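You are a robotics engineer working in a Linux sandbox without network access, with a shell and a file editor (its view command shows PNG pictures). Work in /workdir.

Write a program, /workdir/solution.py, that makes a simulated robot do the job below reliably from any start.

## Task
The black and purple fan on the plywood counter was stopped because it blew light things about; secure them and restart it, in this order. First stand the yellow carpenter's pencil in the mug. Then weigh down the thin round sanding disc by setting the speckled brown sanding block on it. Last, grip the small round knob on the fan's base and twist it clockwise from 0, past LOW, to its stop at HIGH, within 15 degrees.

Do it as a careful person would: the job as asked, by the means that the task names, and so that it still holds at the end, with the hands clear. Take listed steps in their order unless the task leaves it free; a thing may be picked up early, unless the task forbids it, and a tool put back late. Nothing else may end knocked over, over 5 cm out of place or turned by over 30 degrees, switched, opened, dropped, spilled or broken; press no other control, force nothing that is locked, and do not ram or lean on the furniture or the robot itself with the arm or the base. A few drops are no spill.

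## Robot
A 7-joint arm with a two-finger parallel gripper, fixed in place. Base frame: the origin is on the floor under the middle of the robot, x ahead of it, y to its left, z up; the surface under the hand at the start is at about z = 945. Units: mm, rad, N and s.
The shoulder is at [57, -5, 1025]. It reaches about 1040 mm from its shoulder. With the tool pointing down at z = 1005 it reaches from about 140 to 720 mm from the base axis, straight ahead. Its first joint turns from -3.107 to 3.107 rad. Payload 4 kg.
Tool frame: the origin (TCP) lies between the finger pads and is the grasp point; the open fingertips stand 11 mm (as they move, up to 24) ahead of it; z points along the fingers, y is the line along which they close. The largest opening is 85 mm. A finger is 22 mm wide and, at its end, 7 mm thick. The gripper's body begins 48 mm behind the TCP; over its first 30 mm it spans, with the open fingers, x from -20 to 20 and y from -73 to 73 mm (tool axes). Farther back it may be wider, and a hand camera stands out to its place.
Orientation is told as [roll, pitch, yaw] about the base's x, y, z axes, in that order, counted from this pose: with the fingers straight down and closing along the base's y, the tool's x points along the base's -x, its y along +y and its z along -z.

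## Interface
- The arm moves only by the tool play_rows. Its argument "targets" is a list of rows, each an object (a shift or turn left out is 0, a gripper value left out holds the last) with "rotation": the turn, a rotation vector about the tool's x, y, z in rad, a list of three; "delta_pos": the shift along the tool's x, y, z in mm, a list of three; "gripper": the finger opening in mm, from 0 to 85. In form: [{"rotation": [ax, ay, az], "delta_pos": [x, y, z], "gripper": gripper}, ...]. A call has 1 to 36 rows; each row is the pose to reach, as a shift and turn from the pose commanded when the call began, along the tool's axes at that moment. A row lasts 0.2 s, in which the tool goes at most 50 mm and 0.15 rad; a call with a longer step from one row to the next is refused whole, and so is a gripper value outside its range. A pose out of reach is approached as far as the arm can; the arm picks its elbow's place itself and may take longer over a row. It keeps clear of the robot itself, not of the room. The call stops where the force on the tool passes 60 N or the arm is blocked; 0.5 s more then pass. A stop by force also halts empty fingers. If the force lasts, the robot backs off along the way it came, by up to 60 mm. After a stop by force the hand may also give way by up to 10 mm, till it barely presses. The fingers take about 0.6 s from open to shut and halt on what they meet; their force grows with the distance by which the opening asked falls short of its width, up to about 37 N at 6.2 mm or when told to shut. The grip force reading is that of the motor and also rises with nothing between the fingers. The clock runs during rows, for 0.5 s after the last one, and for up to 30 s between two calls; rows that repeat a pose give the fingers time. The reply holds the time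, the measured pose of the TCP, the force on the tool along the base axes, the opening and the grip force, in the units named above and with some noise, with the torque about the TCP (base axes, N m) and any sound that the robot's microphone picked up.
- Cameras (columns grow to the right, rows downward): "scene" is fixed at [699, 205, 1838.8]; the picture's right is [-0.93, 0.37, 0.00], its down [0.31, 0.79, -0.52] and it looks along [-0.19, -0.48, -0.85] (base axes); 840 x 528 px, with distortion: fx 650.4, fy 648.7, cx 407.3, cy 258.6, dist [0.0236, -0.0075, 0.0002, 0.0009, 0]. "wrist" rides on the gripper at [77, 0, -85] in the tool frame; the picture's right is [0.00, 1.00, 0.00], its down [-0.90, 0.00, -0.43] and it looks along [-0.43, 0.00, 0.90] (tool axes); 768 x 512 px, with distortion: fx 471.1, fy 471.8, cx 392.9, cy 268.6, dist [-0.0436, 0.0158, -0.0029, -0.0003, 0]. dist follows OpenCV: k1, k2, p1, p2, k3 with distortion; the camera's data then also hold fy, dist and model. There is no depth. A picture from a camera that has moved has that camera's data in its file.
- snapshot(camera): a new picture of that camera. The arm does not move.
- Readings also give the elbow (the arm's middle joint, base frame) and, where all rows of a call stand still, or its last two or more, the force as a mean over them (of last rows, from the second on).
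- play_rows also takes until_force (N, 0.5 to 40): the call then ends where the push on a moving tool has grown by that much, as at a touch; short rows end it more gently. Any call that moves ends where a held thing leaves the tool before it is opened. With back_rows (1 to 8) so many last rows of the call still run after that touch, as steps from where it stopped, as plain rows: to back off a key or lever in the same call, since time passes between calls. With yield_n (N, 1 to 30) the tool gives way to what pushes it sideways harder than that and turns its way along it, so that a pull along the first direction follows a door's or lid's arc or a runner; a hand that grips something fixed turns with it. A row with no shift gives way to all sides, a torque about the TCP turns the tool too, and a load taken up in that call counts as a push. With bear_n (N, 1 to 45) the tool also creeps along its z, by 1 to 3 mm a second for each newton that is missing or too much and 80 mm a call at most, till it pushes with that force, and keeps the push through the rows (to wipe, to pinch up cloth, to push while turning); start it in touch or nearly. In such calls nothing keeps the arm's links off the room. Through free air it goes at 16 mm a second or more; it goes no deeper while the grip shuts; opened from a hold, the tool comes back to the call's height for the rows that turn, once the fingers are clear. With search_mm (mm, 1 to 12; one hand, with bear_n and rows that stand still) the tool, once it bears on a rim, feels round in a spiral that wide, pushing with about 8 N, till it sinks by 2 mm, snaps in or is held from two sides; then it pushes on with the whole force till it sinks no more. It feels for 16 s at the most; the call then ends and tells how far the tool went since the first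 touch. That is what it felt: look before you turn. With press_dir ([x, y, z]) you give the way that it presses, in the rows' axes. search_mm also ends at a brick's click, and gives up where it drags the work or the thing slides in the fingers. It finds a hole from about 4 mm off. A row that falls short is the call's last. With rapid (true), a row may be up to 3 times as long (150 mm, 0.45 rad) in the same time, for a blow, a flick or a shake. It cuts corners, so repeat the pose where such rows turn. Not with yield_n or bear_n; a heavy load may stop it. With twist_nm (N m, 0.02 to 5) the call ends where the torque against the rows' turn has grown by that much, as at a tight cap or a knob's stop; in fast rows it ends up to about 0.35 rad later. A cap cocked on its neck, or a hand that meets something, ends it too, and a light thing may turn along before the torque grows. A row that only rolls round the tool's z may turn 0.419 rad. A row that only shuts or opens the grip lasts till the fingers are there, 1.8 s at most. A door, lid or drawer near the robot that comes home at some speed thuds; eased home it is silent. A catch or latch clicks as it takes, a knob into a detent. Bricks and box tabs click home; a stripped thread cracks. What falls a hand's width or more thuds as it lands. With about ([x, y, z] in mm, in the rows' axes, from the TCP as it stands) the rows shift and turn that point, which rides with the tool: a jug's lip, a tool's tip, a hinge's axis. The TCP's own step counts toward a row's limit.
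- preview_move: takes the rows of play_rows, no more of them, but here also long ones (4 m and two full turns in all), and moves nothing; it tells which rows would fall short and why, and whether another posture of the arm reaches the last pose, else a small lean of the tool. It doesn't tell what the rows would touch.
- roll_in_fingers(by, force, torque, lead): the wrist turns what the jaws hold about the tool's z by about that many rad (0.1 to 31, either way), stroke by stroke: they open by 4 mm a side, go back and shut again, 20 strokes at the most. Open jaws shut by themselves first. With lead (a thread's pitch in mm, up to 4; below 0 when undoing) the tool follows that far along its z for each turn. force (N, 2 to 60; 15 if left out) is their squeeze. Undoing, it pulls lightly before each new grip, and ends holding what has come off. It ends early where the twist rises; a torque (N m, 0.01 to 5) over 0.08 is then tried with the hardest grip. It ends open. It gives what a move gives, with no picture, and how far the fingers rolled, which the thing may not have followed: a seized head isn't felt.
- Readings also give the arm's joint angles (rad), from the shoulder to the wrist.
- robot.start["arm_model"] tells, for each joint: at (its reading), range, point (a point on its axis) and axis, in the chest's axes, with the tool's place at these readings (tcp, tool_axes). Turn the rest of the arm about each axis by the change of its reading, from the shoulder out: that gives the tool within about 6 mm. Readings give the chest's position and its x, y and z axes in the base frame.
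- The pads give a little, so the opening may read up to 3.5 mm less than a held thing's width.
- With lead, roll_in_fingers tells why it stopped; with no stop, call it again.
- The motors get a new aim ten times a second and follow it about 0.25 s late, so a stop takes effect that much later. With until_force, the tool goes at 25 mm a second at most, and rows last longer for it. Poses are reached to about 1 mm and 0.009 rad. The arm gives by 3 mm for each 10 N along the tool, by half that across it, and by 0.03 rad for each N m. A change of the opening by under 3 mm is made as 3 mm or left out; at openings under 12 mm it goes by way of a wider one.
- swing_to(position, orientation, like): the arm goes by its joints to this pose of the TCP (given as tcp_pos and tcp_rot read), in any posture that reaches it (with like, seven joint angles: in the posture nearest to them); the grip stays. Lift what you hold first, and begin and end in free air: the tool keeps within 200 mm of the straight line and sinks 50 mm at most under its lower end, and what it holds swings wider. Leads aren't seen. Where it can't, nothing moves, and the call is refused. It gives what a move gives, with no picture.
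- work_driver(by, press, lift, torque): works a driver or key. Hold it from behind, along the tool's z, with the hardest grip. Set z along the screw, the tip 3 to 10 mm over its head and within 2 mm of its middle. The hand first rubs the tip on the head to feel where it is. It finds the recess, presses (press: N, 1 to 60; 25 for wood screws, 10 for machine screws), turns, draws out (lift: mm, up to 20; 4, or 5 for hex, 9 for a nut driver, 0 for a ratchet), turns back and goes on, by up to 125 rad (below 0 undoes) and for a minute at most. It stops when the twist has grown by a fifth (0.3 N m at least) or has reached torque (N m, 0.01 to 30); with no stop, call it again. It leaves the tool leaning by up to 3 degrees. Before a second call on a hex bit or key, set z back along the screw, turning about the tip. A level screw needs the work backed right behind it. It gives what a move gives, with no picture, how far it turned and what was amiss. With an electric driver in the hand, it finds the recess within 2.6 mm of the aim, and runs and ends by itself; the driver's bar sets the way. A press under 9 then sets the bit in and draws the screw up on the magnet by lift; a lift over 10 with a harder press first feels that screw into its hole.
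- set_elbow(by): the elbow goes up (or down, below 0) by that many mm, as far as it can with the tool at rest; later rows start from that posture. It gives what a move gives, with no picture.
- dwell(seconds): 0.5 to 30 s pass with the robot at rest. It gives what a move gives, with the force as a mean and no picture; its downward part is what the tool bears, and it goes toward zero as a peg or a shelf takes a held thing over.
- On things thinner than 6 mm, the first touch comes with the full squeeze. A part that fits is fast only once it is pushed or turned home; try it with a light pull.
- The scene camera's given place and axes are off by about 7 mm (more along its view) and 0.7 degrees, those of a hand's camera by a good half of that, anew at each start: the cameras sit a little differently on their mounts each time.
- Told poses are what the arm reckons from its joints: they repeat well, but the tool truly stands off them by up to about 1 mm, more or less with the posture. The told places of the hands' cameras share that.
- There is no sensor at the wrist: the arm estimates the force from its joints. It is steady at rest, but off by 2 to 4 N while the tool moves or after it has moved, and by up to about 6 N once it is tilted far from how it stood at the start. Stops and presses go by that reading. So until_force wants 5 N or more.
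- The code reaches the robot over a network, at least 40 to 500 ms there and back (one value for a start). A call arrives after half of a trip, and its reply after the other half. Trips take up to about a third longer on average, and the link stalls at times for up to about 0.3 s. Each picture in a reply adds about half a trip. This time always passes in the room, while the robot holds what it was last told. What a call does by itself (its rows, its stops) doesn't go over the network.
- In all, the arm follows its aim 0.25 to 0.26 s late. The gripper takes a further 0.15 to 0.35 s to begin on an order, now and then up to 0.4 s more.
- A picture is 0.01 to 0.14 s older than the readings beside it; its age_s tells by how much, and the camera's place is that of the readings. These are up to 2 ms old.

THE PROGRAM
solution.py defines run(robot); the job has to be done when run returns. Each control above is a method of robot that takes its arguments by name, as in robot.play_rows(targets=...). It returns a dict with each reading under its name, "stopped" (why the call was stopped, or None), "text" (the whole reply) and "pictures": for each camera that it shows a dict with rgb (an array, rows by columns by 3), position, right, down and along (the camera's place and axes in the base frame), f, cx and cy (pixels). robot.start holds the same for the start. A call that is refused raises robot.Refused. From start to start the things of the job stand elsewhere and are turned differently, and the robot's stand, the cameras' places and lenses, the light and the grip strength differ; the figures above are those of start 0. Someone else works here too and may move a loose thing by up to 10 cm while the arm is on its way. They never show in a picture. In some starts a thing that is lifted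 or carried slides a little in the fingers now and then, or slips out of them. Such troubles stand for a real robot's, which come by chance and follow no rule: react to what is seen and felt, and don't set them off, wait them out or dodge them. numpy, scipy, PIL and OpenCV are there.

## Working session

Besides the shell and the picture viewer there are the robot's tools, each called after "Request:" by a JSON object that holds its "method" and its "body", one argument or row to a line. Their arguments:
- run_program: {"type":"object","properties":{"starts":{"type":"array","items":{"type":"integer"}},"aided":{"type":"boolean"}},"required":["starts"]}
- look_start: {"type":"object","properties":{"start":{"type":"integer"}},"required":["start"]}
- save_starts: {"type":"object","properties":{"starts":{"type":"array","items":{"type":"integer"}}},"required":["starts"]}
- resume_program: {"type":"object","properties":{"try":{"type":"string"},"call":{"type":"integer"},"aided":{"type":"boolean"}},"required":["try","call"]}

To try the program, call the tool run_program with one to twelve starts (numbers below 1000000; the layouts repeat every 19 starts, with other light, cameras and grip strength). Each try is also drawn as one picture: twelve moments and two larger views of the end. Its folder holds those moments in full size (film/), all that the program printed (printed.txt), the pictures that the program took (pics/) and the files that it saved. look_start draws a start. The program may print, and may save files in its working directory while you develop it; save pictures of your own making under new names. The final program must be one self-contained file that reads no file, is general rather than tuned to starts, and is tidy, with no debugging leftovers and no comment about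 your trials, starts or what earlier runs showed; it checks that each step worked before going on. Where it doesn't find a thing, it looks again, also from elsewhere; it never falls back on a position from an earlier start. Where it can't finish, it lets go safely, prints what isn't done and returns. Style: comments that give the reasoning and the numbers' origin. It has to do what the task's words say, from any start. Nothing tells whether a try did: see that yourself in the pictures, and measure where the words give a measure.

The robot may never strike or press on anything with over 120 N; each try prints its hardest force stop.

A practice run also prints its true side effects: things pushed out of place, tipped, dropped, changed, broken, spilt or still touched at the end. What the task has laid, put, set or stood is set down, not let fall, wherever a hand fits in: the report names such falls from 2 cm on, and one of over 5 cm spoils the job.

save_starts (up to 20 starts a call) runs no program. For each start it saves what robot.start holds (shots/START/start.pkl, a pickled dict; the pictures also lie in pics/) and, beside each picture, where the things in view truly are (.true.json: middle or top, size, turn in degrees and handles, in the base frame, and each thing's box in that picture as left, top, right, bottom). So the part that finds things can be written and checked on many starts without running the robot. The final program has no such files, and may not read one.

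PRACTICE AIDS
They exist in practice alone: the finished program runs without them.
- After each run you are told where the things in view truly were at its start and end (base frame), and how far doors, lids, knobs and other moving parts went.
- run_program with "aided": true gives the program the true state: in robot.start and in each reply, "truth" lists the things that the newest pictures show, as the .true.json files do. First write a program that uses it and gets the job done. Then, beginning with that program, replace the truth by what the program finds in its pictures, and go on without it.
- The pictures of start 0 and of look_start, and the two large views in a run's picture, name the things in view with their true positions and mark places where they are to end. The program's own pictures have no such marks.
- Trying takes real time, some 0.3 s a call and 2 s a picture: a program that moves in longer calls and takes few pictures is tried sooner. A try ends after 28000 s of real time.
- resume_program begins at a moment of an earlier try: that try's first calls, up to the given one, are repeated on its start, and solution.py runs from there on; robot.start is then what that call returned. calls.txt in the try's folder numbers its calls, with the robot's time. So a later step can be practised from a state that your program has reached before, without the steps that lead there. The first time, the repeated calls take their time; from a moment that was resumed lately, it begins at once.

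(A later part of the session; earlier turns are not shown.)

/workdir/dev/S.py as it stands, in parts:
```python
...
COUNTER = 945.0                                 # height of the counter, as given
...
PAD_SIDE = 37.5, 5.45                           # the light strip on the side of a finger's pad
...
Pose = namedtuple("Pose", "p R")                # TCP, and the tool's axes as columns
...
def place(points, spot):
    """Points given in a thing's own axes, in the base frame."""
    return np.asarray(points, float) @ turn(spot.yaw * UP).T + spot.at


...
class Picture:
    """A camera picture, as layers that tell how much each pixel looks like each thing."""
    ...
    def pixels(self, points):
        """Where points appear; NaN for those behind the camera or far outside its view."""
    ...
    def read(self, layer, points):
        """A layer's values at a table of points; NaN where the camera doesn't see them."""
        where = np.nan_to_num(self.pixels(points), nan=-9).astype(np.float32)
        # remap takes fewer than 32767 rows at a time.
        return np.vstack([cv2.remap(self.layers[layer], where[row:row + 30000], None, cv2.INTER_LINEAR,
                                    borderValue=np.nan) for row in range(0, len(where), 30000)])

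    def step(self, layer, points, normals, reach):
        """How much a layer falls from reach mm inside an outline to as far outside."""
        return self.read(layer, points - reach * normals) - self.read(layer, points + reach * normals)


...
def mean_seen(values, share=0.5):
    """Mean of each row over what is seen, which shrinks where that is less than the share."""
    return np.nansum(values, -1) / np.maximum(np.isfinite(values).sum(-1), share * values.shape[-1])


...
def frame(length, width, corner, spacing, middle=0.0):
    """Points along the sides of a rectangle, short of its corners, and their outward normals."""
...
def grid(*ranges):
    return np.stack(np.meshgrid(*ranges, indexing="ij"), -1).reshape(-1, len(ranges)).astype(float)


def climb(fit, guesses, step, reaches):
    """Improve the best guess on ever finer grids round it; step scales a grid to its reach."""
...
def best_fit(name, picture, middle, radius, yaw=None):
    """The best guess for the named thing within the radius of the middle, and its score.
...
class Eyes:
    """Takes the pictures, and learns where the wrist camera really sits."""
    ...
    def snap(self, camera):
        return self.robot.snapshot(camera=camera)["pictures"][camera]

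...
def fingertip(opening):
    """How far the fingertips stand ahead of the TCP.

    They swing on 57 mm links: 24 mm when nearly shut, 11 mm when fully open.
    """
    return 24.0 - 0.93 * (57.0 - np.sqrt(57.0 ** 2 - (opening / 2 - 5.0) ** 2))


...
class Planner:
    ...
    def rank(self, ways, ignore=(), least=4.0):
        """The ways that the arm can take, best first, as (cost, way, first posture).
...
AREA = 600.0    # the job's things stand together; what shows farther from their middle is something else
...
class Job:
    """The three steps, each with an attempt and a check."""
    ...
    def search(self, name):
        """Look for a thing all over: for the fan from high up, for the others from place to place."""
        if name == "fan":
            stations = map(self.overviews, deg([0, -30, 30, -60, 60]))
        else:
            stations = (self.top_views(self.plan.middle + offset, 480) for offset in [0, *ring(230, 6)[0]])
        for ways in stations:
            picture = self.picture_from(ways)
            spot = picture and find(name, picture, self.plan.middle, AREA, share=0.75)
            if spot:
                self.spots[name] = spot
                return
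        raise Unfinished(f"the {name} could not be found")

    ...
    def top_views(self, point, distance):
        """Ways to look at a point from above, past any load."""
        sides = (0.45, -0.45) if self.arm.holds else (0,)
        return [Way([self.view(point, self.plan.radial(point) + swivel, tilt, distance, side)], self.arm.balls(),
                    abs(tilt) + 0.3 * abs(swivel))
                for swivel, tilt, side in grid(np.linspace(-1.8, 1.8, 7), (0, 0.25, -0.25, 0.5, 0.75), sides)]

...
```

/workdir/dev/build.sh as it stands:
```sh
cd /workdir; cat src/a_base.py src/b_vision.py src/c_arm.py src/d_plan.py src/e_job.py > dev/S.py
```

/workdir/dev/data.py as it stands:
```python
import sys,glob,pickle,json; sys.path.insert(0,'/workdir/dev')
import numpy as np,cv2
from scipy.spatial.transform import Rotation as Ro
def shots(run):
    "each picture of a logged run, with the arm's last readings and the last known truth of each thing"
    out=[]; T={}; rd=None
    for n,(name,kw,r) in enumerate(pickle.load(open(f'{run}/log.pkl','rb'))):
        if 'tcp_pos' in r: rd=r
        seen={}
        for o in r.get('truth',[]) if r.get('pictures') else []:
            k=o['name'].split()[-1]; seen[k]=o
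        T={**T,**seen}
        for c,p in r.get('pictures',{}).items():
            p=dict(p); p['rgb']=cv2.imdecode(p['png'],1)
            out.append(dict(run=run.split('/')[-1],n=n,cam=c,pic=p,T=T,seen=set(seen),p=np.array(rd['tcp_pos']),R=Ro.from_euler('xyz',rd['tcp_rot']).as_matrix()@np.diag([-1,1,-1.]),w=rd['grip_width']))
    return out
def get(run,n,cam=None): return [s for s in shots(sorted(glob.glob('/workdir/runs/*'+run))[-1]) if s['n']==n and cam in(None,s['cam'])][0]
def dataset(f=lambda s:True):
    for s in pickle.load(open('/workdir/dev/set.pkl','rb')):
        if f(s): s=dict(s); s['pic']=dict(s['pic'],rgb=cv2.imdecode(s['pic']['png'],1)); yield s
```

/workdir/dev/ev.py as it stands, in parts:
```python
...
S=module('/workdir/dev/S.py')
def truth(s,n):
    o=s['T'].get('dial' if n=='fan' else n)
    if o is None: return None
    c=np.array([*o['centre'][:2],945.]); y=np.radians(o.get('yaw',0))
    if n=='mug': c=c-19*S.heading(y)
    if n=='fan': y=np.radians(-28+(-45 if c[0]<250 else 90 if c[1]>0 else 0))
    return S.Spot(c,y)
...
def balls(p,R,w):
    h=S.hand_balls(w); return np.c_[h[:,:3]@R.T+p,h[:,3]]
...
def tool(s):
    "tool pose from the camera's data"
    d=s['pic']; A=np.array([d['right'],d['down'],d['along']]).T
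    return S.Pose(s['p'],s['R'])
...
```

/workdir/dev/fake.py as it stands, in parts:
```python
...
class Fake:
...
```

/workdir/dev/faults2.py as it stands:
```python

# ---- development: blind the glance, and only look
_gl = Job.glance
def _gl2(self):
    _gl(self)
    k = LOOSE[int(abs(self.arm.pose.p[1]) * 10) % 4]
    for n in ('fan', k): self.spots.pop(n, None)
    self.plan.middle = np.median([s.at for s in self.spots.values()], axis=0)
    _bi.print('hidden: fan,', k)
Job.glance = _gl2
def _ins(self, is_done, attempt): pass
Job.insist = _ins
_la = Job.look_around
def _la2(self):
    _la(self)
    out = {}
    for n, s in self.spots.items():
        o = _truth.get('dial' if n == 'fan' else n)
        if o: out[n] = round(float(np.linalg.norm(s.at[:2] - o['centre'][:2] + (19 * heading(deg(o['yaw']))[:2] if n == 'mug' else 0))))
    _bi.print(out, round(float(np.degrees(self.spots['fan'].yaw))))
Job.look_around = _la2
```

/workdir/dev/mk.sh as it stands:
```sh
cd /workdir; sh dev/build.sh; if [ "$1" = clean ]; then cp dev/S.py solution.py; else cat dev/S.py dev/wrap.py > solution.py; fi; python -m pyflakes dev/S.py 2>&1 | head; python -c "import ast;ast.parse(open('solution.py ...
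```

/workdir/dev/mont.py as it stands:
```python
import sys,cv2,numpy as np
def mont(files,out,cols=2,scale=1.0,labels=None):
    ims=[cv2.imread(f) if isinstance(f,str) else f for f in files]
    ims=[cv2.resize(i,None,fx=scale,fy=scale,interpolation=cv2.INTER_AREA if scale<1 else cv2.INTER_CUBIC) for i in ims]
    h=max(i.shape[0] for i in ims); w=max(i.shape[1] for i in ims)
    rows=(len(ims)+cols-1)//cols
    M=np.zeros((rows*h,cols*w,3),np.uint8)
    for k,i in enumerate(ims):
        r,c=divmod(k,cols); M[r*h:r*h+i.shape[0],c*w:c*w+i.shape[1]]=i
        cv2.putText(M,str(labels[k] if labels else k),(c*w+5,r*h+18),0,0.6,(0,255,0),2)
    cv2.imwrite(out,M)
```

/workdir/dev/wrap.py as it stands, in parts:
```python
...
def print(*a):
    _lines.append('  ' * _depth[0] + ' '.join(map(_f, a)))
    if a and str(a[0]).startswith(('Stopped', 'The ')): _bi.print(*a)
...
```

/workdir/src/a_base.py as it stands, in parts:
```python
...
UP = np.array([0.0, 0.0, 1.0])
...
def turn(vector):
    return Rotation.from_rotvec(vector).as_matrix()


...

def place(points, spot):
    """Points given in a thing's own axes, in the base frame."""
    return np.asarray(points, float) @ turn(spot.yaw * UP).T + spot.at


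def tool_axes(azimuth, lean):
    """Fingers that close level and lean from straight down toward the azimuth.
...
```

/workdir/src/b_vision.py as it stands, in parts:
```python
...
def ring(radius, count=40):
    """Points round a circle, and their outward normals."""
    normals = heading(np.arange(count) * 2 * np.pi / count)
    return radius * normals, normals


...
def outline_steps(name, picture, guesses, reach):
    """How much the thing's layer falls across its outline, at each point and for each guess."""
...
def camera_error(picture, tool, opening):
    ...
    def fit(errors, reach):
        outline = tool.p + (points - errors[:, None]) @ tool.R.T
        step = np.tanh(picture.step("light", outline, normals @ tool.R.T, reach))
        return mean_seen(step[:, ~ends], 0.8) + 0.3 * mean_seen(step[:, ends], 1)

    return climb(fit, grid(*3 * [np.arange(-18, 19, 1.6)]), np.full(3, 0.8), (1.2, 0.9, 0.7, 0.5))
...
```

```bash
cd /workdir && cat runs/024_start2/out.txt | cut -c1-170; echo; cat runs/024_start15/out.txt | cut -c1-170; cat dev/logs.py
```

```text
# 1 scene
 fit pencil [ 404.9 -260.   109.6] 0.44 shown 1.00 err [17.9 -0. ] true yaw 110.0 z 948.0
 fit block [ 650.5 -261.7  103.4] 0.22 shown 1.00 err [10.5  5.3] true yaw 103.0 z 960.0
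 fit disc [669.5 -39.6   0. ] 0.58 shown 1.00 err [ 7.5 -6.6] true yaw 98.0 z 946.0
 fit mug [426.  115.6   0. ] 0.22 shown 1.00 err [13.4 -6.6] true yaw -151.0 z 992.0
 fit fan [ 659.7 -506.5  331.2] 0.47 shown 1.00 err [5.7  5.46] true yaw None z 995.0
> search fan
  # 2 swing t 12. [-0.38 -0.34  0.03  1.7   0.03  0.56 -0.02]
  take -> Way0.[ 481.  -185.4 1380. ]
  # 3 wrist
  camera_error -> [ 8.5 -3.5 -5.8]
   fit fan [ 655.8 -508.5  328.5] 0.24 shown 0.85 err [1.8  3.49] true yaw None z 995.0
> search mug
  # 4 swing t 17.8 [-0.36  0.1   0.07  1.12 -0.01  1.33  0.01]
  take -> Way0.[ 527.1 -205.7 1296.5]
  # 5 wrist
  camera_error -> [ 7.3 -2.6 -4.9]
   fit mug [ 598.3 -564.9    0. ] 0.06 shown 0.70 err [ 185.7 -687.1] true yaw -151.0 z 992.0
  # 6 swing t 21.1 [-0.29  0.24  0.02  1.26 -0.01  0.81  0.01]
  take -> Way0.[ 673.1 -194.3 1252.2]
  # 7 wrist
  camera_error -> [ 8.4 -3.4 -5.6]
   fit mug [1152.1  -52.     0. ] 0.04 shown 0.65 err [ 739.5 -174.2] true yaw -151.0 z 992.0
  # 8 swing t 24.9 [-0.12  0.27 -0.05  0.9   0.02  1.38 -0.01]
  take -> Way0.[ 631.2  -49.3 1296.5]
  # 9 wrist
  camera_error -> [ 7.3 -2.6 -4.9]
   fit mug [ 672.8 -369.8    0. ] 0.01 shown 0.47 err [ 260.2 -492. ] true yaw -151.0 z 992.0
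  # 10 swing t 28.1 [-0.16  0.16 -0.03  0.84  0.    1.79  0.  ]
  take -> Way0.[ 492.2  -55.3 1318.9]
  # 11 wrist
  camera_error -> [ 7.3 -2.8 -4.9]
   fit mug [409.4 125.5   0. ] 0.08 shown 0.57 err [-3.2   3.24] true yaw -151.0 z 992.0
  # 12 swing t 31.1 [-0.59  0.07  0.05  0.95 -0.01  1.78  0.01]
  take -> Way0.[ 385.1 -234.5 1318.9]
  # 13 wrist
   fit mug [412.2 127.7   0. ] 0.08 shown 0.40 err [-0.4   5.51] true yaw -151.0 z 992.0
  # 14 swing t 34.1 [-0.75  0.14  0.03  1.07 -0.01  1.34  0.01]
  take -> Way0.[ 438.5 -365.6 1296.5]
  # 15 wrist
   fit mug [ 621.1 -581.2    0. ] 0.06 shown 0.90 err [ 208.5 -703.4] true yaw -151.0 z 992.0
  # 16 swing t 37.5 [-0.61  0.19 -0.04  1.32  0.02  0.79 -0.01]
  take -> Way0.[ 583.1 -340.5 1252.2]
  # 17 wrist
   fit mug [ 621.3 -572.8    0. ] 0.06 shown 1.00 err [ 208.7 -695. ] true yaw -151.0 z 992.0
Stopped: the mug could not be found. Not done: stand the pencil in the mug; set the block on the disc; turn the knob to HIGH.
> withdraw
  # 18 swing t 40.3 [-0.41 -0.34  0.01  1.7   0.    0.55  0.  ]
  take -> Way0.[ 481.  -185.4 1380. ]

# 1 scene
 fit pencil [ 362.1 -266.3   56.8] 0.08 shown 1.00 err [10.1 39.7] true yaw 59.0 z 948.0
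 fit block [ 522.9 -219.2  101.5] 0.15 shown 1.00 err [ 3.9 35.8] true yaw -79.0 z 960.0
 fit disc [629.9  48.8   0. ] 0.6 shown 1.00 err [ 3.9 17.8] true yaw 177.0 z 946.0
 fit mug [531.6 -79.5   0. ] 0.09 shown 1.00 err [ 1.6 20.9] true yaw -78.0 z 992.0
 fit fan [ 591.2 -462.9  335.7] 0.32 shown 1.00 err [-2.8 49.1] true yaw None z 995.0
> search fan
  # 2 swing t 14.2 [-0.15 -0.34  0.01  1.7   0.    0.55 -0.  ]
  take -> Way0.[ 513.8  -74.9 1380. ]
  # 3 wrist
  camera_error -> [ 0.  -5.   7.3]
   fit fan [ 741.1 -467.4   53.7] 0.01 shown 0.81 err [147.1  44.6] true yaw None z 995.0
  # 4 swing t 18.9 [ 0.26  0.45  0.01  1.3   0.52  1.16 -0.74]
  # 5 swing t 21.7 [ 0.41 -0.14 -0.02  1.57  1.13  1.21 -1.27]
  take -> Way0.[ 513.8  -74.9 1380. ]
  # 6 wrist
  camera_error -> [ 12.4 -14.8  -1.7]
   fit fan [ 597.7 -524.9  331.8] 0.39 shown 1.00 err [  3.7 -12.9] true yaw None z 995.0
> search pencil
  # 7 swing t 28.7 [-0.17  0.29 -0.01  0.67  0.    1.84  0.  ]
  take -> Way0.[ 533.3  -78.1 1318.9]
  # 8 wrist
  camera_error -> [ 12.4 -14.8  -1.7]
   fit pencil [ 407.5 -232.9   47.4] 0.1 shown 0.77 err [55.5 73.1] true yaw 59.0 z 948.0
  # 9 swing t 32. [-0.13  0.39 -0.02  0.71  0.01  1.44  0.  ]
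  take -> Way0.[ 672.5  -69.9 1296.5]
  # 10 wrist
  camera_error -> [-1.  -4.2  8. ]
   fit pencil [ 512.6 -227.1   86. ] 0. shown 0.21 err [160.6  78.9] true yaw 59.0 z 948.0
  # 11 swing t 35.2 [ 0.14  0.09 -0.05  1.13  0.01  1.32 -0.01]
  take -> Way0.[ 558.7   90.1 1296.5]
  # 12 wrist
  camera_error -> [ 12.4 -14.8  -1.7]
   fit pencil [ 507.4 -255.2   13.8] 0. shown 0.50 err [155.4  50.8] true yaw 59.0 z 948.0
  # 13 swing t 38.9 [ 0.18  0.   -0.09  1.02 -0.    1.77  0.01]
  take -> Way0.[ 419.4  102.1 1318.9]
  # 14 wrist
   fit pencil [ 356.  -310.    58.4] 0.35 shown 0.62 err [ 3.98 -4.02] true yaw 59.0 z 948.0
  # 15 swing t 42. [-0.27 -0.26  0.02  1.23  0.    1.82  0.  ]
  take -> Way0.[ 304.6  -72.7 1318.9]
  # 16 wrist
   fit pencil [ 366.1 -307.5   58.6] 0.93 shown 1.00 err [14.1 -1.5] true yaw 59.0 z 948.0
> search mug
  # 17 swing t 45.3 [-0.17  0.29 -0.02  0.67  0.01  1.84 -0.  ]
  take -> Way0.[ 533.3  -78.1 1318.9]
  # 18 wrist
   fit mug [542.4 -96.5   0. ] 0.1 shown 1.00 err [12.3  3.9] true yaw -78.0 z 992.0
> inspect fan
  # 19 swing t 51.6 [-1.15  0.06  0.06  1.86 -1.16  0.67  1.47]
  take -> Way0.[ 412.8 -425.7 1183.4]
  # 20 wrist
   fit fan [ 604.8 -515.   333.4] 0.34 shown 1.00 err [10.8 -3. ] true yaw None z 995.0
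   fit mug [ 526.  -240.9    0. ] 0. shown 0.30 err [  -4.  -140.5] true yaw -78.0 z 992.0
   fit block [ 529.3 -241.4  101.6] 0.06 shown 0.44 err [10.3 13.6] true yaw -79.0 z 960.0
find_pointer -> Spot[ 613.6 -508.2  393.6]
> inspect block
  # 21 swing t 58. [-0.46  0.12 -0.02  1.4  -0.    1.28  0.  ]
  take -> Way0.[ 483.5 -200.5 1168.9]
  # 22 wrist
   fit block [ 531.6 -255.   100.9] 0.27 shown 1.00 err [12.6  0. ] true yaw -79.0 z 960.0
   fit mug [546.2 -91.7   0. ] 0.14 shown 1.00 err [16.1  8.7] true yaw -78.0 z 992.0
> withdraw
  # 23 swing t 62. [-0.16 -0.34  0.    1.7   0.    0.55  0.  ]
  take -> Way0.[ 513.8  -74.9 1380. ]
import sys,glob,pickle; sys.path.insert(0,'/workdir/dev')
import numpy as np,cv2
from mont import mont
def pics(run):
    out=[]
    for n,(name,kw,r) in enumerate(pickle.load(open(f'{run}/log.pkl','rb'))):
        for c,p in r.get('pictures',{}).items():
            p=dict(p); p['rgb']=cv2.imdecode(p['png'],1); out.append((n,c,p,r))
    return out
if __name__=='__main__':
    run=sorted(glob.glob('/workdir/runs/*'+sys.argv[1]))[-1]; P=pics(run)
    if len(sys.argv)>3: P=[p for p in P if p[0] in map(int,sys.argv[3].split(','))]
    else: P=[p for p in P if p[1]=='wrist'][1:]
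    s=float(sys.argv[2]); mont([p[2]['rgb'][...,::-1] for p in P],'/workdir/dev/m1.png',min(len(P),int(1900/(768*s))),s,[p[0] for p in P])
```

```bash
cd /workdir/dev && python - <<'E'
import glob,re,numpy as np
n=0;bad=0;M=[]
for f in sorted(glob.glob('/workdir/runs/0*/out.txt')):
    e=[np.array(l.split('[')[1].split(']')[0].split(),float) for l in open(f) if 'camera_error' in l]
    if len(e)<3: continue
    e=np.array(e); m=np.median(e,0); d=np.linalg.norm(e-m,axis=1); n+=len(e); bad+=(d>4).sum(); M.append(m)
    if (d>4).any(): print(f.split('/')[-2],m,e[d>4].tolist())
M=np.array(M); print(n,bad,len(M),M.mean(0).round(1),M.std(0).round(1),np.percentile(np.linalg.norm(M,axis=1),[50,90,98,100]).round(1))
E
cat > c3.py <<'E'
from ev import *
from mont import mont
out=[]
for s in shots('/workdir/runs/024_start15'):
    if s['cam']=='wrist' and s['n'] in (3,6,8,10):
        P=S.Picture(s['pic']); im=s['pic']['rgb'][...,::-1].copy(); im=cv2.resize(np.clip(255*(im/255.)**0.7,0,255).astype(np.uint8),None,fx=2,fy=2)
        tip=S.fingertip(s['w']); pts,_=S.frame(*S.PAD_SIDE,1,2); pts=pts[:,::-1]+[11,s['w']/2+4.85,tip-S.PAD_SIDE[0]/2]; pts=np.vstack([pts,pts*[1,-1,1]])
        for e,c in (((0,-5,7.3),(0,255,0)),((12.4,-14.8,-1.7),(0,0,255))):
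            for q in P.pixels(s['p']+(pts-e)@s['R'].T): cv2.circle(im,tuple((2*q).round().astype(int)),1,c,-1)
        out.append(im[600:])
cv2.imwrite('m1.png',np.vstack(out[:3]))
E
python c3.py
```

```text
024_start15 [ 12.4 -14.8  -1.7] [[0.0, -5.0, 7.3], [-1.0, -4.2, 8.0]]
257 2 53 [ 1.6 -0.6 -2.7] [3.6 3.1 4.2] [ 6.  10.1 12.2 19.4]
```

View /workdir/dev/m1.png

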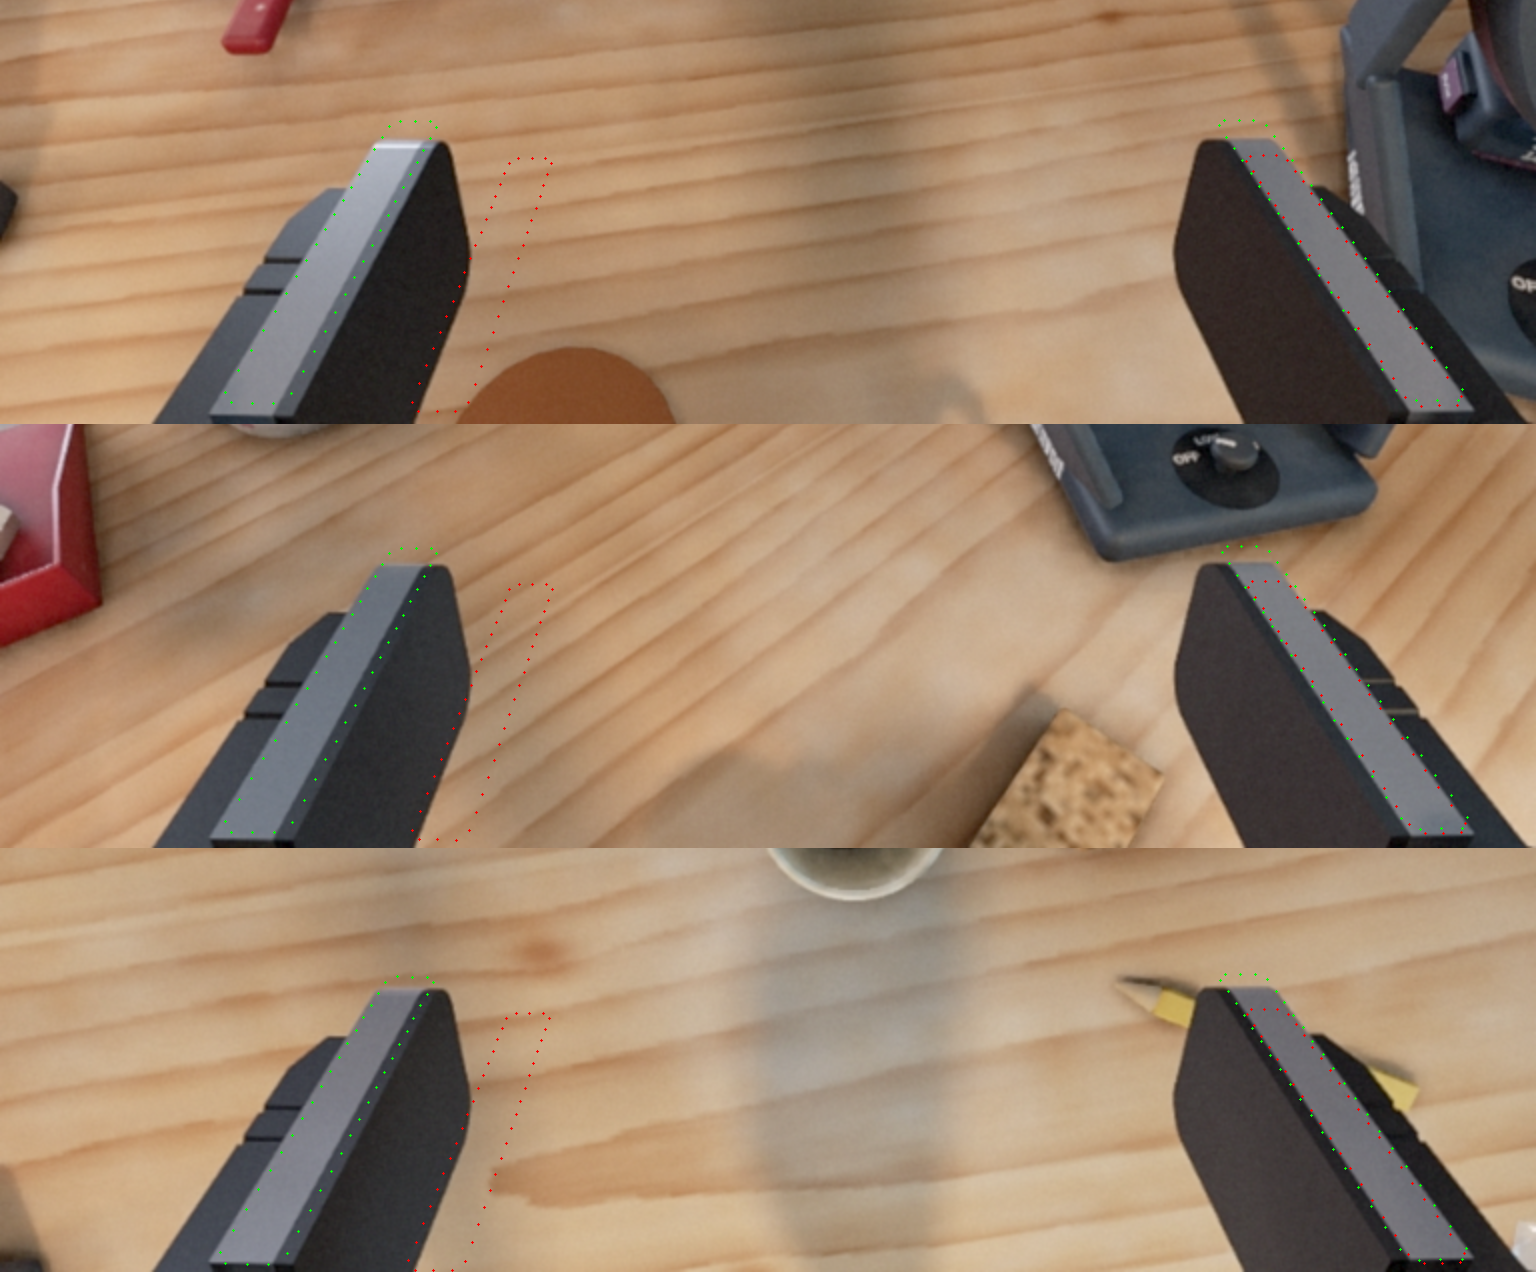

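```bash
cd /workdir/dev && cat > c4.py <<'E'
from ev import *
import os
from multiprocessing import Pool
cv2.setNumThreads(0)
def items():
    for run in sorted(glob.glob('/workdir/runs/0*_start*')):
        if not os.path.exists(run+'/log.pkl') or int(run.split('/')[-1][:3])<12: continue
        yield run
def fits(P,tool,opening):
    tip=S.fingertip(opening); points,normals=S.frame(*S.PAD_SIDE,1.0,2.0)
    points,normals=points[:,::-1]+[11,opening/2+4.85,tip-S.PAD_SIDE[0]/2],normals[:,::-1]
    b=(points[:,2]<tip-12)|(normals[:,1]<-0.5)
    points,normals=(np.vstack([part[b],part[b]*[1,-1,1]]) for part in (points,normals))
    ends=np.abs(normals[:,2])>.5
    G=S.grid(*3*[np.arange(-18,19,1.6)]); out=tool.p+(points-G[:,None])@tool.R.T
    raw=P.step('light',out,normals@tool.R.T,1.2)
    edges=[(points[:,1]*a>0)&(normals[:,1]*c>.5) for a in (1,-1) for c in (1,-1)]
    V={}
    st=np.tanh(raw); V['old']=S.mean_seen(st[:,~ends],.8)+.3*S.mean_seen(st[:,ends],1)
    for gain in (1,2,3):
        st=np.tanh(gain*raw); E=np.array([S.mean_seen(st[:,e],.6) for e in edges]); en=S.mean_seen(st[:,ends],1)
        V[f'sum{gain}']=S.mean_seen(st[:,~ends],.8)+.3*en
        V[f'geo{gain}']=np.maximum(E,0).prod(0)**.25+.3*en
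        V[f'min{gain}']=S.mean_seen(st[:,~ends],.8)+.3*en+.5*E.min(0)
    wood=S.mean_seen(P.read('wood',out-2.5*normals@tool.R.T))
    V['wood']=V['old']-wood
    V['wood2']=V['sum2']-wood
    return G,V
def one(run):
    L=[s for s in shots(run) if s['cam']=='wrist' and s['w']>80][1:6]; R=[]
    F=[fits(S.Picture(s['pic']),tool(s),s['w']) for s in L]
    if not F: return []
    G=F[0][0]; ref=G[sum(V['wood2']+V['geo2'] for _,V in F).argmax()]; near=np.linalg.norm(G-ref,axis=1)<7
    return [(run[-12:],s['n'],{k:(v[near].max()-v[~near].max())/v[near].max() for k,v in V.items()},{k:G[v.argmax()]-ref for k,v in V.items()}) for s,(_,V) in zip(L,F)]
R=sum(Pool(2).map(one,list(items())),[]); print(len(R))
for k in R[0][2]:
    m=np.array([r[2][k] for r in R]); d=np.array([r[3][k] for r in R])
    print(k,np.percentile(m,[0,1,5,25,50]).round(2),'spread',d.std(0).round(2),[R[i][:2] for i in m.argsort()[:3]])
E
time python c4.py
```

```text
257
old [-0.02  0.08  0.19  0.26  0.29] spread [0.81 0.75 1.04] [('019_start139', 9), ('019_start134', 9), ('016_start102', 48)]
sum1 [-0.02  0.08  0.19  0.26  0.29] spread [0.81 0.75 1.04] [('019_start139', 9), ('019_start134', 9), ('016_start102', 48)]
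geo1 [-0.01  0.09  0.27  0.35  0.39] spread [0.73 0.7  1.03] [('019_start139', 9), ('/024_start15', 8), ('/024_start13', 3)]
min1 [0.01 0.09 0.22 0.31 0.34] spread [0.67 0.64 0.98] [('019_start139', 9), ('/024_start15', 8), ('/024_start13', 3)]
sum2 [0.08 0.12 0.21 0.27 0.3 ] spread [0.64 0.65 1.05] [('/024_start15', 8), ('019_start134', 9), ('019_start139', 9)]
geo2 [0.02 0.13 0.26 0.34 0.38] spread [0.59 0.6  0.98] [('/024_start15', 8), ('/024_start15', 10), ('019_start139', 9)]
min2 [0.09 0.14 0.24 0.31 0.34] spread [0.6  0.62 1.03] [('/024_start15', 8), ('/024_start15', 10), ('/024_start15', 3)]
sum3 [0.08 0.15 0.2  0.26 0.29] spread [0.62 0.62 1.06] [('/024_start15', 8), ('019_start134', 9), ('019_start139', 9)]
geo3 [0.02 0.15 0.25 0.32 0.37] spread [0.64 0.6  1.06] [('/024_start15', 8), ('/024_start15', 10), ('019_start139', 9)]
min3 [0.11 0.15 0.24 0.3  0.35] spread [0.6  0.62 1.04] [('/024_start15', 8), ('/024_start15', 10), ('/024_start15', 3)]
wood [0.08 0.12 0.24 0.31 0.34] spread [0.75 0.7  1.04] [('/024_start15', 8), ('019_start139', 9), ('/024_start15', 3)]
wood2 [0.08 0.17 0.24 0.3  0.33] spread [0.67 0.65 1.07] [('/024_start15', 8), ('/024_start15', 3), ('019_start134', 9)]
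real	1m51.100s
user	3m7.810s
sys	0m19.823s
```

```bash
cd /workdir/dev && cat > c5.py <<'E'
import re
src=open('c4.py').read().split('def one(run)')[0]; exec(src)
for run,ns in (('024_start15',(3,6,8,10,12,22)),('019_start139',(9,)),('019_start134',(9,))):
  for s in shots('/workdir/runs/'+run):
    if s['cam']=='wrist' and s['n'] in ns:
        G,V=fits(S.Picture(s['pic']),tool(s),s['w'])
        d=s['pic']; cam=(np.array(d['position'])-s['p'])@s['R']
        for k in ('min3',):
            v=V[k].copy(); o=[]
            for _ in range(3):
                i=v.argmax(); o.append((G[i].round(1).tolist(),round(float(v[i]),2))); v[np.linalg.norm(G-G[i],axis=1)<6]=-1
            print(run[-3:],s['n'],s['w'],cam.round(1),k,o)
E
python c5.py
```

```text
t15 3 85.2 [ 76.3   0.3 -84.4] min3 [([-0.4, -5.2, 7.6], 1.69), ([-0.4, -5.2, 15.6], 1.47), ([-0.4, -5.2, 1.2], 1.17)]
t15 6 85.2 [ 76.4   0.1 -84. ] min3 [([-0.4, -5.2, 7.6], 1.7), ([-0.4, -5.2, 17.2], 1.4), ([-0.4, -3.6, 1.2], 1.05)]
t15 8 85.2 [ 76.6   0.3 -83.6] min3 [([-0.4, -5.2, 14.0], 1.49), ([-0.4, -5.2, 7.6], 1.43), ([-0.4, -5.2, 1.2], 1.04)]
t15 10 85.2 [ 76.1   0.3 -83.6] min3 [([-0.4, -5.2, 7.6], 1.58), ([-0.4, -5.2, 14.0], 1.4), ([1.2, -5.2, 1.2], 1.01)]
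t15 12 85.2 [ 76.5   1.1 -82.5] min3 [([-0.4, -5.2, 6.0], 1.72), ([-0.4, -5.2, 14.0], 1.47), ([-0.4, -5.2, -0.4], 1.07)]
t15 22 85.2 [ 76.3   0.4 -83.8] min3 [([-0.4, -5.2, 7.6], 1.57), ([-0.4, -5.2, 17.2], 1.41), ([-0.4, -5.2, 1.2], 1.01)]
139 9 85.2 [ 76.   -0.5 -83.9] min3 [([1.2, 2.8, -6.8], 1.38), ([-0.4, 2.8, -0.4], 1.15), ([14.0, 14.0, -16.4], 1.13)]
134 9 85.1 [ 77.6  -1.  -83.2] min3 [([-5.2, -2.0, 4.4], 1.16), ([-10.0, 1.2, 10.8], 0.94), ([-5.2, -2.0, 17.2], 0.9)]
```

```bash
cd /workdir/dev && cat > c6.py <<'E'
src=open('c4.py').read().split('def fits')[0]; exec(src)
def est(P,tool,opening,gain,prior,weak):
    tip=S.fingertip(opening); points,normals=S.frame(*S.PAD_SIDE,1.0,2.0)
    points,normals=points[:,::-1]+[11,opening/2+4.85,tip-S.PAD_SIDE[0]/2],normals[:,::-1]
    b=(points[:,2]<tip-12)|(normals[:,1]<-0.5)
    points,normals=(np.vstack([part[b],part[b]*[1,-1,1]]) for part in (points,normals))
    ends=np.abs(normals[:,2])>.5; left=points[:,1]>0
    def fit(errors,reach):
        st=np.tanh(gain*P.step('light',tool.p+(points-errors[:,None])@tool.R.T,normals@tool.R.T,reach))
        a=S.mean_seen(st[:,~ends],.8)
        if weak: a=np.minimum(S.mean_seen(st[:,~ends&left],.8),S.mean_seen(st[:,~ends&~left],.8))*.5+.5*a
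        return a+.3*S.mean_seen(st[:,ends],1)-prior*(errors**2).sum(1)
    G=S.grid(*3*[np.arange(-18,19,1.6)]); v=fit(G,1.2)
    e=S.climb(fit,G[[v.argmax()]],np.full(3,.8),(1.2,.9,.7,.5)); far=np.linalg.norm(G-e,axis=1)>6
    return np.r_[e,(v.max()-v[far].max())/v.max()]
VAR={'old':(1,0,0),'g1p':(1,.001,0),'g2p':(2,.001,0),'g2p5':(2,.0005,0),'g2pw':(2,.001,1)}
def one(run):
    L=[s for s in shots(run) if s['cam']=='wrist' and s['w']>80]
    cp=S.Eyes.camera_pose; c=cp(L[0]['pic']); m=S.Pose((c.p-L[0]['p'])@L[0]['R'],L[0]['R'].T@c.R); out=[]
    for s in L[1:6]:
        c=cp(s['pic']); R=c.R@m.R.T; t=S.Pose(c.p-R@m.p,R); P=S.Picture(s['pic'])
        out.append([est(P,t,s['w'],*v) for v in VAR.values()])
    return run[-12:],np.array(out)
R=[r for r in Pool(2).map(one,list(items())) if len(r[1])>2]
for j,k in enumerate(VAR):
    m=np.concatenate([r[:,j,3] for _,r in R]); d=np.concatenate([r[:,j,:3]-np.median(r[:,j,:3],0) for _,r in R])
    sh=np.array([np.median(r[:,j,:3],0)-np.median(r[:,0,:3],0) for n,r in R if 'start15' not in n])
    print(k,'margin',np.percentile(m,[0,1,5,25,50]).round(2),'scatter',d.std(0).round(2),np.abs(d).max(0).round(1),'shift',sh.mean(0).round(2),np.abs(sh).max(0).round(1),[np.median(r[:,j,:3],0).round(1) for n,r in R if n.endswith('start15')])
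E
time python c6.py
```

```text
old margin [0.06 0.09 0.15 0.25 0.29] scatter [1.21 0.95 0.9 ] [13.4 10.6  9.7] shift [0. 0. 0.] [0. 0. 0.] [array([ 12.4, -14.8,  -1.7])]
g1p margin [0.1  0.12 0.19 0.27 0.32] scatter [0.35 0.26 0.32] [1.5 1.1 1.4] shift [-0.01  0.01  0.03] [0.4 0.2 0.4] [array([-1. , -4.2,  8. ])]
g2p margin [0.15 0.16 0.2  0.26 0.31] scatter [0.09 0.08 0.11] [0.4 0.3 0.4] shift [-0.07  0.03  0.1 ] [1.1 0.7 1.1] [array([-0.9, -4.2,  8. ])]
g2p5 margin [0.05 0.13 0.21 0.27 0.3 ] scatter [0.09 0.08 0.1 ] [0.3 0.3 0.3] shift [-0.04  0.03  0.07] [1.  0.7 1. ] [array([-1. , -4.2,  8. ])]
g2pw margin [0.13 0.18 0.23 0.29 0.34] scatter [0.1  0.08 0.12] [0.3 0.3 0.4] shift [-0.06  0.04  0.1 ] [1.  0.8 1. ] [array([-0.9, -4.2,  8.1])]
real	5m8.096s
user	8m29.341s
sys	1m6.439s
```

```bash
cd /workdir && python - <<'E'
def sub(fn, pairs):
    s=open(fn).read()
    for a,b in pairs:
        assert s.count(a)==1,(fn,a,s.count(a))
        s=s.replace(a,b)
    open(fn,'w').write(s)
sub('src/b_vision.py',[
('''        step = np.tanh(picture.step("light", outline, normals @ tool.R.T, reach))
        return mean_seen(step[:, ~ends], 0.8) + 0.3 * mean_seen(step[:, ends], 1)
''','''        # tanh lets a faint edge count nearly as much as a stark one. The mount is
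        # off by about 4 mm each way, so a much larger error has to fit the better.
        step = np.tanh(2 * picture.step("light", outline, normals @ tool.R.T, reach))
        return mean_seen(step[:, ~ends], 0.8) + 0.3 * mean_seen(step[:, ends], 1) - 0.001 * (errors ** 2).sum(1)
'''),
])
E
sh dev/mk.sh 2>&1 | tail -1; cd dev; cat > g3.py <<'E'
from ev import *
from fake import Fake
rings={'230x6':[0,*S.ring(230,6)[0]],'+400x8':[0,*S.ring(230,6)[0],*S.ring(400,8)[0]],'+420x10':[0,*S.ring(230,6)[0],*S.ring(420,10)[0]]}
res={k:[] for k in rings}; cnt={k:[] for k in rings}
for i in range(19):
    R=Fake(S,i); T={o['name'].split()[-1]:o for o in R.T}; sp={n:truth({'T':T},n) for n in S.LOOKS}
    d=dict(R.start['pictures']['wrist']); d['rgb']=d['rgb']
    for n in S.LOOSE:
        job=S.Job(R); job.spots.update({k:v for k,v in sp.items() if k!=n}); job.plan.middle=np.median([v.at for v in job.spots.values()],0)
        g=np.array([[*sp[n].at[:2],sp[n].yaw]]); seen={}
        for k,offs in rings.items():
            sh=[]
            for o in offs:
                key=tuple(np.round(o+np.zeros(3)))
                if key not in seen:
                    r=job.plan.rank(job.top_views(job.plan.middle+o,480),least=35); seen[key]=None
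                    if r:
                        pose=r[0][1].poses[0]; A=pose.R@job.eyes.mount.R; d.update(position=pose.p+pose.R@job.eyes.mount.p,right=A[:,0],down=A[:,1],along=A[:,2])
                        seen[key]=np.isfinite(S.outline_steps(n,S.Picture(d,0,balls(pose.p,pose.R,85)),g,1)).mean()
                sh.append(seen[key])
            res[k].append((sum(s is not None and s>=.75 for s in sh),i,n)); cnt[k].append(sum(s is not None for s in sh))
for k in rings: print(k,'stations',min(cnt[k]),max(cnt[k]),sorted(res[k])[:14])
E
time python g3.py; python - <<'E'
import glob,re,numpy as np
T=[];F=[]
for f in sorted(glob.glob('/workdir/runs/0*/out.txt')):
    if int(f.split('/')[-2][:3])<17: continue
    cam=None;prev=None
    L=open(f).read().split('\n')
    for i,l in enumerate(L):
        m=re.match(r'\s*# (\d+) (scene|wrist)',l)
        if m: cam=m[2]; n=m[1]
        m=re.match(r'\s*fit mug \[.*?\] (\S+) shown (\S+) err \[(.*?)\]',l)
        if m and cam=='wrist' and not L[i+1].strip().startswith('is_at'):
            sc,sh,e=float(m[1]),float(m[2]),np.hypot(*map(float,m[3].split()))
            if sh>=.75: (T if e<25 else F).append((round(sc/sh,3),sh,f.split('/')[-2],n))
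print(len(T),np.percentile([t[0] for t in T],[0,2,5,25,50]),sorted(T)[:6]); print(sorted(F)[::-1][:8])
E
```

```text
1280 dev/S.py
230x6 stations 6 7 [(np.int64(0), 2, 'mug'), (np.int64(0), 10, 'mug'), (np.int64(1), 1, 'mug'), (np.int64(1), 3, 'mug'), (np.int64(1), 6, 'mug'), (np.int64(1), 7, 'disc'), (np.int64(1), 8, 'mug'), (np.int64(1), 10, 'pencil'), (np.int64(1), 14, 'pencil'), (np.int64(1), 16, 'mug'), (np.int64(1), 18, 'mug'), (np.int64(2), 2, 'disc'), (np.int64(2), 2, 'pencil'), (np.int64(2), 3, 'disc')]
+400x8 stations 12 15 [(np.int64(1), 2, 'mug'), (np.int64(1), 10, 'mug'), (np.int64(2), 1, 'mug'), (np.int64(2), 3, 'mug'), (np.int64(2), 8, 'mug'), (np.int64(2), 16, 'mug'), (np.int64(3), 2, 'pencil'), (np.int64(3), 4, 'pencil'), (np.int64(3), 5, 'mug'), (np.int64(3), 5, 'pencil'), (np.int64(3), 6, 'mug'), (np.int64(3), 7, 'disc'), (np.int64(3), 10, 'pencil'), (np.int64(3), 11, 'mug')]
+420x10 stations 14 17 [(np.int64(1), 8, 'mug'), (np.int64(2), 2, 'mug'), (np.int64(2), 3, 'mug'), (np.int64(2), 6, 'mug'), (np.int64(2), 10, 'mug'), (np.int64(2), 16, 'mug'), (np.int64(3), 0, 'disc'), (np.int64(3), 1, 'mug'), (np.int64(3), 2, 'pencil'), (np.int64(3), 6, 'pencil'), (np.int64(3), 7, 'disc'), (np.int64(3), 10, 'pencil'), (np.int64(3), 11, 'mug'), (np.int64(3), 12, 'mug')]
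79 [0.1     0.16016 0.1874  0.27    0.359  ] [(0.1, 1.0, '024_start15', '18'), (0.14, 1.0, '024_start15', '22'), (0.176, 0.85, '018_start121', '67'), (0.182, 0.88, '019_start140', '51'), (0.188, 0.85, '018_start121', '83'), (0.188, 0.85, '019_start140', '41')]
[(0.067, 0.9, '024_start2', '15'), (0.06, 1.0, '024_start2', '17'), (0.013, 0.75, '017_start110', '9'), (0.013, 0.75, '017_start107', '37'), (0.012, 0.82, '018_start125', '75'), (0.012, 0.8, '019_start142', '79'), (0.012, 0.8, '019_start137', '67'), (0.012, 0.8, '017_start106', '63')]
real	4m3.894s
user	2m52.008s
sys	0m38.969s
```

```bash
cd /workdir && python - <<'E'
def sub(fn, pairs):
    s=open(fn).read()
    for a,b in pairs:
        assert s.count(a)==1,(fn,a,s.count(a))
        s=s.replace(a,b)
    open(fn,'w').write(s)
sub('src/e_job.py',[
('''        """Look for a thing all over: for the fan from high up, for the others from place to place."""
''','''        """Look for a thing all over, for the fan from high up.

        The others are sought first where the scene camera sees what is most like them,
        however faintly, then on two rings whose views, 500 mm across, overlap.
        """
'''),
('''            stations = (self.top_views(self.plan.middle + offset, 480) for offset in [0, *ring(230, 6)[0]])
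''','''            middle = self.plan.middle
            (x, y, _), _ = best_fit(name, Picture(self.eyes.snap("scene")), middle, AREA)
            points = np.vstack([[x, y, COUNTER], middle, middle + ring(230, 6)[0], middle + ring(420, 10)[0]])
            stations = (self.top_views(point, 480) for point in points)
'''),
])
E
sh dev/mk.sh 2>&1 | tail -1; python - <<'E'
import ast
t=ast.parse(open('/workdir/dev/S.py').read())
top={n.name for n in t.body if isinstance(n,(ast.FunctionDef,ast.ClassDef))}|{x.id for n in t.body if isinstance(n,ast.Assign) for x in ast.walk(n) if isinstance(x,ast.Name) and isinstance(x.ctx,ast.Store)}
ld={n.id for n in ast.walk(t) if isinstance(n,ast.Name) and isinstance(n.ctx,ast.Load)}
print('unused top-level',top-ld)
meth={f.name for c in t.body if isinstance(c,ast.ClassDef) for f in c.body if isinstance(f,ast.FunctionDef)}|{n.attr for n in ast.walk(t) if isinstance(n,ast.Attribute) and isinstance(n.ctx,ast.Store)}
at={n.attr for n in ast.walk(t) if isinstance(n,ast.Attribute) and isinstance(n.ctx,ast.Load)}
print('unused attrs',meth-at)
E
```

```text
1287 dev/S.py
unused top-level {'place', 'run'}
unused attrs {'__init__'}
```

```bash
cd /workdir && python - <<'E'
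s=open('src/a_base.py').read()
a='''def place(points, spot):
    """Points given in a thing's own axes, in the base frame."""
    return np.asarray(points, float) @ turn(spot.yaw * UP).T + spot.at


'''
assert a in s; open('src/a_base.py','w').write(s.replace(a,''))
E
sed -i "s/    k = LOOSE\[.*/    k = 'mug'/" dev/faults2.py; sh dev/mk.sh 2>&1 | tail -1; cat dev/faults2.py >> solution.py
```

```text
1282 dev/S.py
```

Request:
{"method": "run_program", "body": {
  "starts": [2,15],
  "aided": true
}}

```text
start 2: the program ran to its end; ended at 38 s after 11 calls; force stops 0; side effects: none; picture: runs/025_start2/film.png
truly, at the start (base frame, mm): carpenter pencil middle [387.0, -260.0, 948.0], turned 110.0 degrees; mug middle [396.0, 113.0, 992.0], turned -151.0 degrees; sanding block middle [640.0, -267.0, 960.0], turned 103.0 degrees; spare sanding disc middle [662.0, -33.0, 946.0], turned 98.0 degrees; jobsite fan speed dial middle [654.0, -512.0, 995.0], turned to 0.0 degrees (shut 0.0, open 120.0)
truly, at the end (base frame, mm): carpenter pencil middle [387.0, -260.0, 948.0], turned 110.0 degrees; mug middle [396.0, 113.0, 992.0], turned -151.0 degrees; sanding block middle [640.0, -267.0, 960.0], turned 103.0 degrees; spare sanding disc middle [662.0, -33.0, 946.0], turned 98.0 degrees; jobsite fan speed dial middle [654.0, -512.0, 995.0], turned to 0.0 degrees (shut 0.0, open 120.0)
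truly, parts that move: jobsite fan speed dial turns from 0 (shut) to 120 (open) degrees: 0 at the start, 0 to 0 on the way, 0 at the end; jobsite fan rotor turns from 0 (shut) to 360 (open) degrees: 0 at the start, 0 to 0 on the way, 0 at the end; jobsite fan head turns from -20 (shut) to 60 (open) degrees: 27 at the start, 27 to 27 on the way, 27 at the end
hidden: fan, mug
{'pencil': 18, 'block': 2, 'disc': 10, 'fan': 0, 'mug': 1} 332

start 15: the program ran to its end; ended at 51 s after 17 calls; force stops 0; side effects: none; picture: runs/025_start15/film.png
truly, at the start (base frame, mm): carpenter pencil middle [352.0, -306.0, 948.0], turned 59.0 degrees; mug middle [534.0, -119.0, 992.0], turned -78.0 degrees; sanding block middle [519.0, -255.0, 960.0], turned -79.0 degrees; spare sanding disc middle [626.0, 31.0, 946.0], turned 177.0 degrees; jobsite fan speed dial middle [594.0, -512.0, 995.0], turned to 0.0 degrees (shut 0.0, open 120.0)
truly, at the end (base frame, mm): carpenter pencil middle [352.0, -306.0, 948.0], turned 59.0 degrees; mug middle [534.0, -119.0, 992.0], turned -78.0 degrees; sanding block middle [519.0, -255.0, 960.0], turned -79.0 degrees; spare sanding disc middle [626.0, 31.0, 946.0], turned 177.0 degrees; jobsite fan speed dial middle [594.0, -512.0, 995.0], turned to 0.0 degrees (shut 0.0, open 120.0)
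truly, parts that move: jobsite fan speed dial turns from 0 (shut) to 120 (open) degrees: 0 at the start, 0 to 0 on the way, 0 at the end; jobsite fan rotor turns from 0 (shut) to 360 (open) degrees: 0 at the start, 0 to 0 on the way, 0 at the end; jobsite fan head turns from -20 (shut) to 60 (open) degrees: 27 at the start, 27 to 27 on the way, 27 at the end
hidden: fan, mug
{'block': 1, 'disc': 18, 'fan': 4, 'pencil': 2, 'mug': 3} 332
```

```bash
cd /workdir && cat >> solution.py <<'E'
_bf = best_fit
def best_fit(name, picture, middle, radius, yaw=None):
    if picture.place[2] > 1650 and radius == AREA: return np.array([*middle[:2], 0.]), 0.
    return _bf(name, picture, middle, radius, yaw)
E
```

```text
(no output)
```

Request:
{"method": "run_program", "body": {
  "starts": [2,10],
  "aided": true
}}

```text
start 2: the program ran to its end; ended at 72 s after 33 calls; force stops 0; side effects: none; picture: runs/026_start2/film.png
truly, at the start (base frame, mm): carpenter pencil middle [387.0, -260.0, 948.0], turned 110.0 degrees; mug middle [396.0, 113.0, 992.0], turned -151.0 degrees; sanding block middle [640.0, -267.0, 960.0], turned 103.0 degrees; spare sanding disc middle [662.0, -33.0, 946.0], turned 98.0 degrees; jobsite fan speed dial middle [654.0, -512.0, 995.0], turned to 0.0 degrees (shut 0.0, open 120.0)
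truly, at the end (base frame, mm): carpenter pencil middle [387.0, -260.0, 948.0], turned 110.0 degrees; mug middle [396.0, 113.0, 992.0], turned -151.0 degrees; sanding block middle [640.0, -267.0, 960.0], turned 103.0 degrees; spare sanding disc middle [662.0, -33.0, 946.0], turned 98.0 degrees; jobsite fan speed dial middle [654.0, -512.0, 995.0], turned to 0.0 degrees (shut 0.0, open 120.0)
truly, parts that move: jobsite fan speed dial turns from 0 (shut) to 120 (open) degrees: 0 at the start, 0 to 0 on the way, 0 at the end; jobsite fan rotor turns from 0 (shut) to 360 (open) degrees: 0 at the start, 0 to 0 on the way, 0 at the end; jobsite fan head turns from -20 (shut) to 60 (open) degrees: 27 at the start, 27 to 27 on the way, 27 at the end; jobsite fan battery release catch turns from 0 (shut) to 14 (open) degrees: -0 at the start, -0 to -0 on the way, -0 at the end
hidden: fan, mug
{'pencil': 18, 'block': 2, 'disc': 10, 'fan': 1, 'mug': 3} 333

start 10: the program ran to its end; ended at 79 s after 34 calls; force stops 0; side effects: none; picture: runs/026_start10/film.png
truly, at the start (base frame, mm): carpenter pencil middle [210.0, -398.0, 948.0], turned -124.0 degrees; mug middle [322.0, -301.0, 992.0], turned -46.0 degrees; sanding block middle [356.0, -697.0, 960.0], turned -31.0 degrees; spare sanding disc middle [588.0, -721.0, 946.0], turned 104.0 degrees; jobsite fan speed dial middle [192.0, -916.0, 995.0], turned to 0.0 degrees (shut 0.0, open 120.0)
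truly, at the end (base frame, mm): carpenter pencil middle [210.0, -398.0, 948.0], turned -124.0 degrees; mug middle [322.0, -301.0, 992.0], turned -46.0 degrees; sanding block middle [356.0, -697.0, 960.0], turned -31.0 degrees; spare sanding disc middle [588.0, -721.0, 946.0], turned 104.0 degrees; jobsite fan speed dial middle [192.0, -916.0, 995.0], turned to 0.0 degrees (shut 0.0, open 120.0)
truly, parts that move: jobsite fan speed dial turns from 0 (shut) to 120 (open) degrees: 0 at the start, 0 to 0 on the way, 0 at the end; jobsite fan rotor turns from 0 (shut) to 360 (open) degrees: 0 at the start, 0 to 0 on the way, 0 at the end; jobsite fan head turns from -20 (shut) to 60 (open) degrees: 27 at the start, 27 to 27 on the way, 27 at the end; jobsite fan battery release catch turns from 0 (shut) to 14 (open) degrees: -0 at the start, -0 to -0 on the way, -0 at the end
hidden: fan, mug
{'pencil': 23, 'block': 3, 'disc': 8, 'fan': 2, 'mug': 3} 288
```

```bash
cd /workdir && sh dev/mk.sh clean 2>&1 | tail -1; md5sum solution.py; grep -c "development" solution.py; awk 'length>118' solution.py
```

```text
1282 dev/S.py
1ac0aca087b5dc5ae0b04f6dd7d73a75  solution.py
0
```

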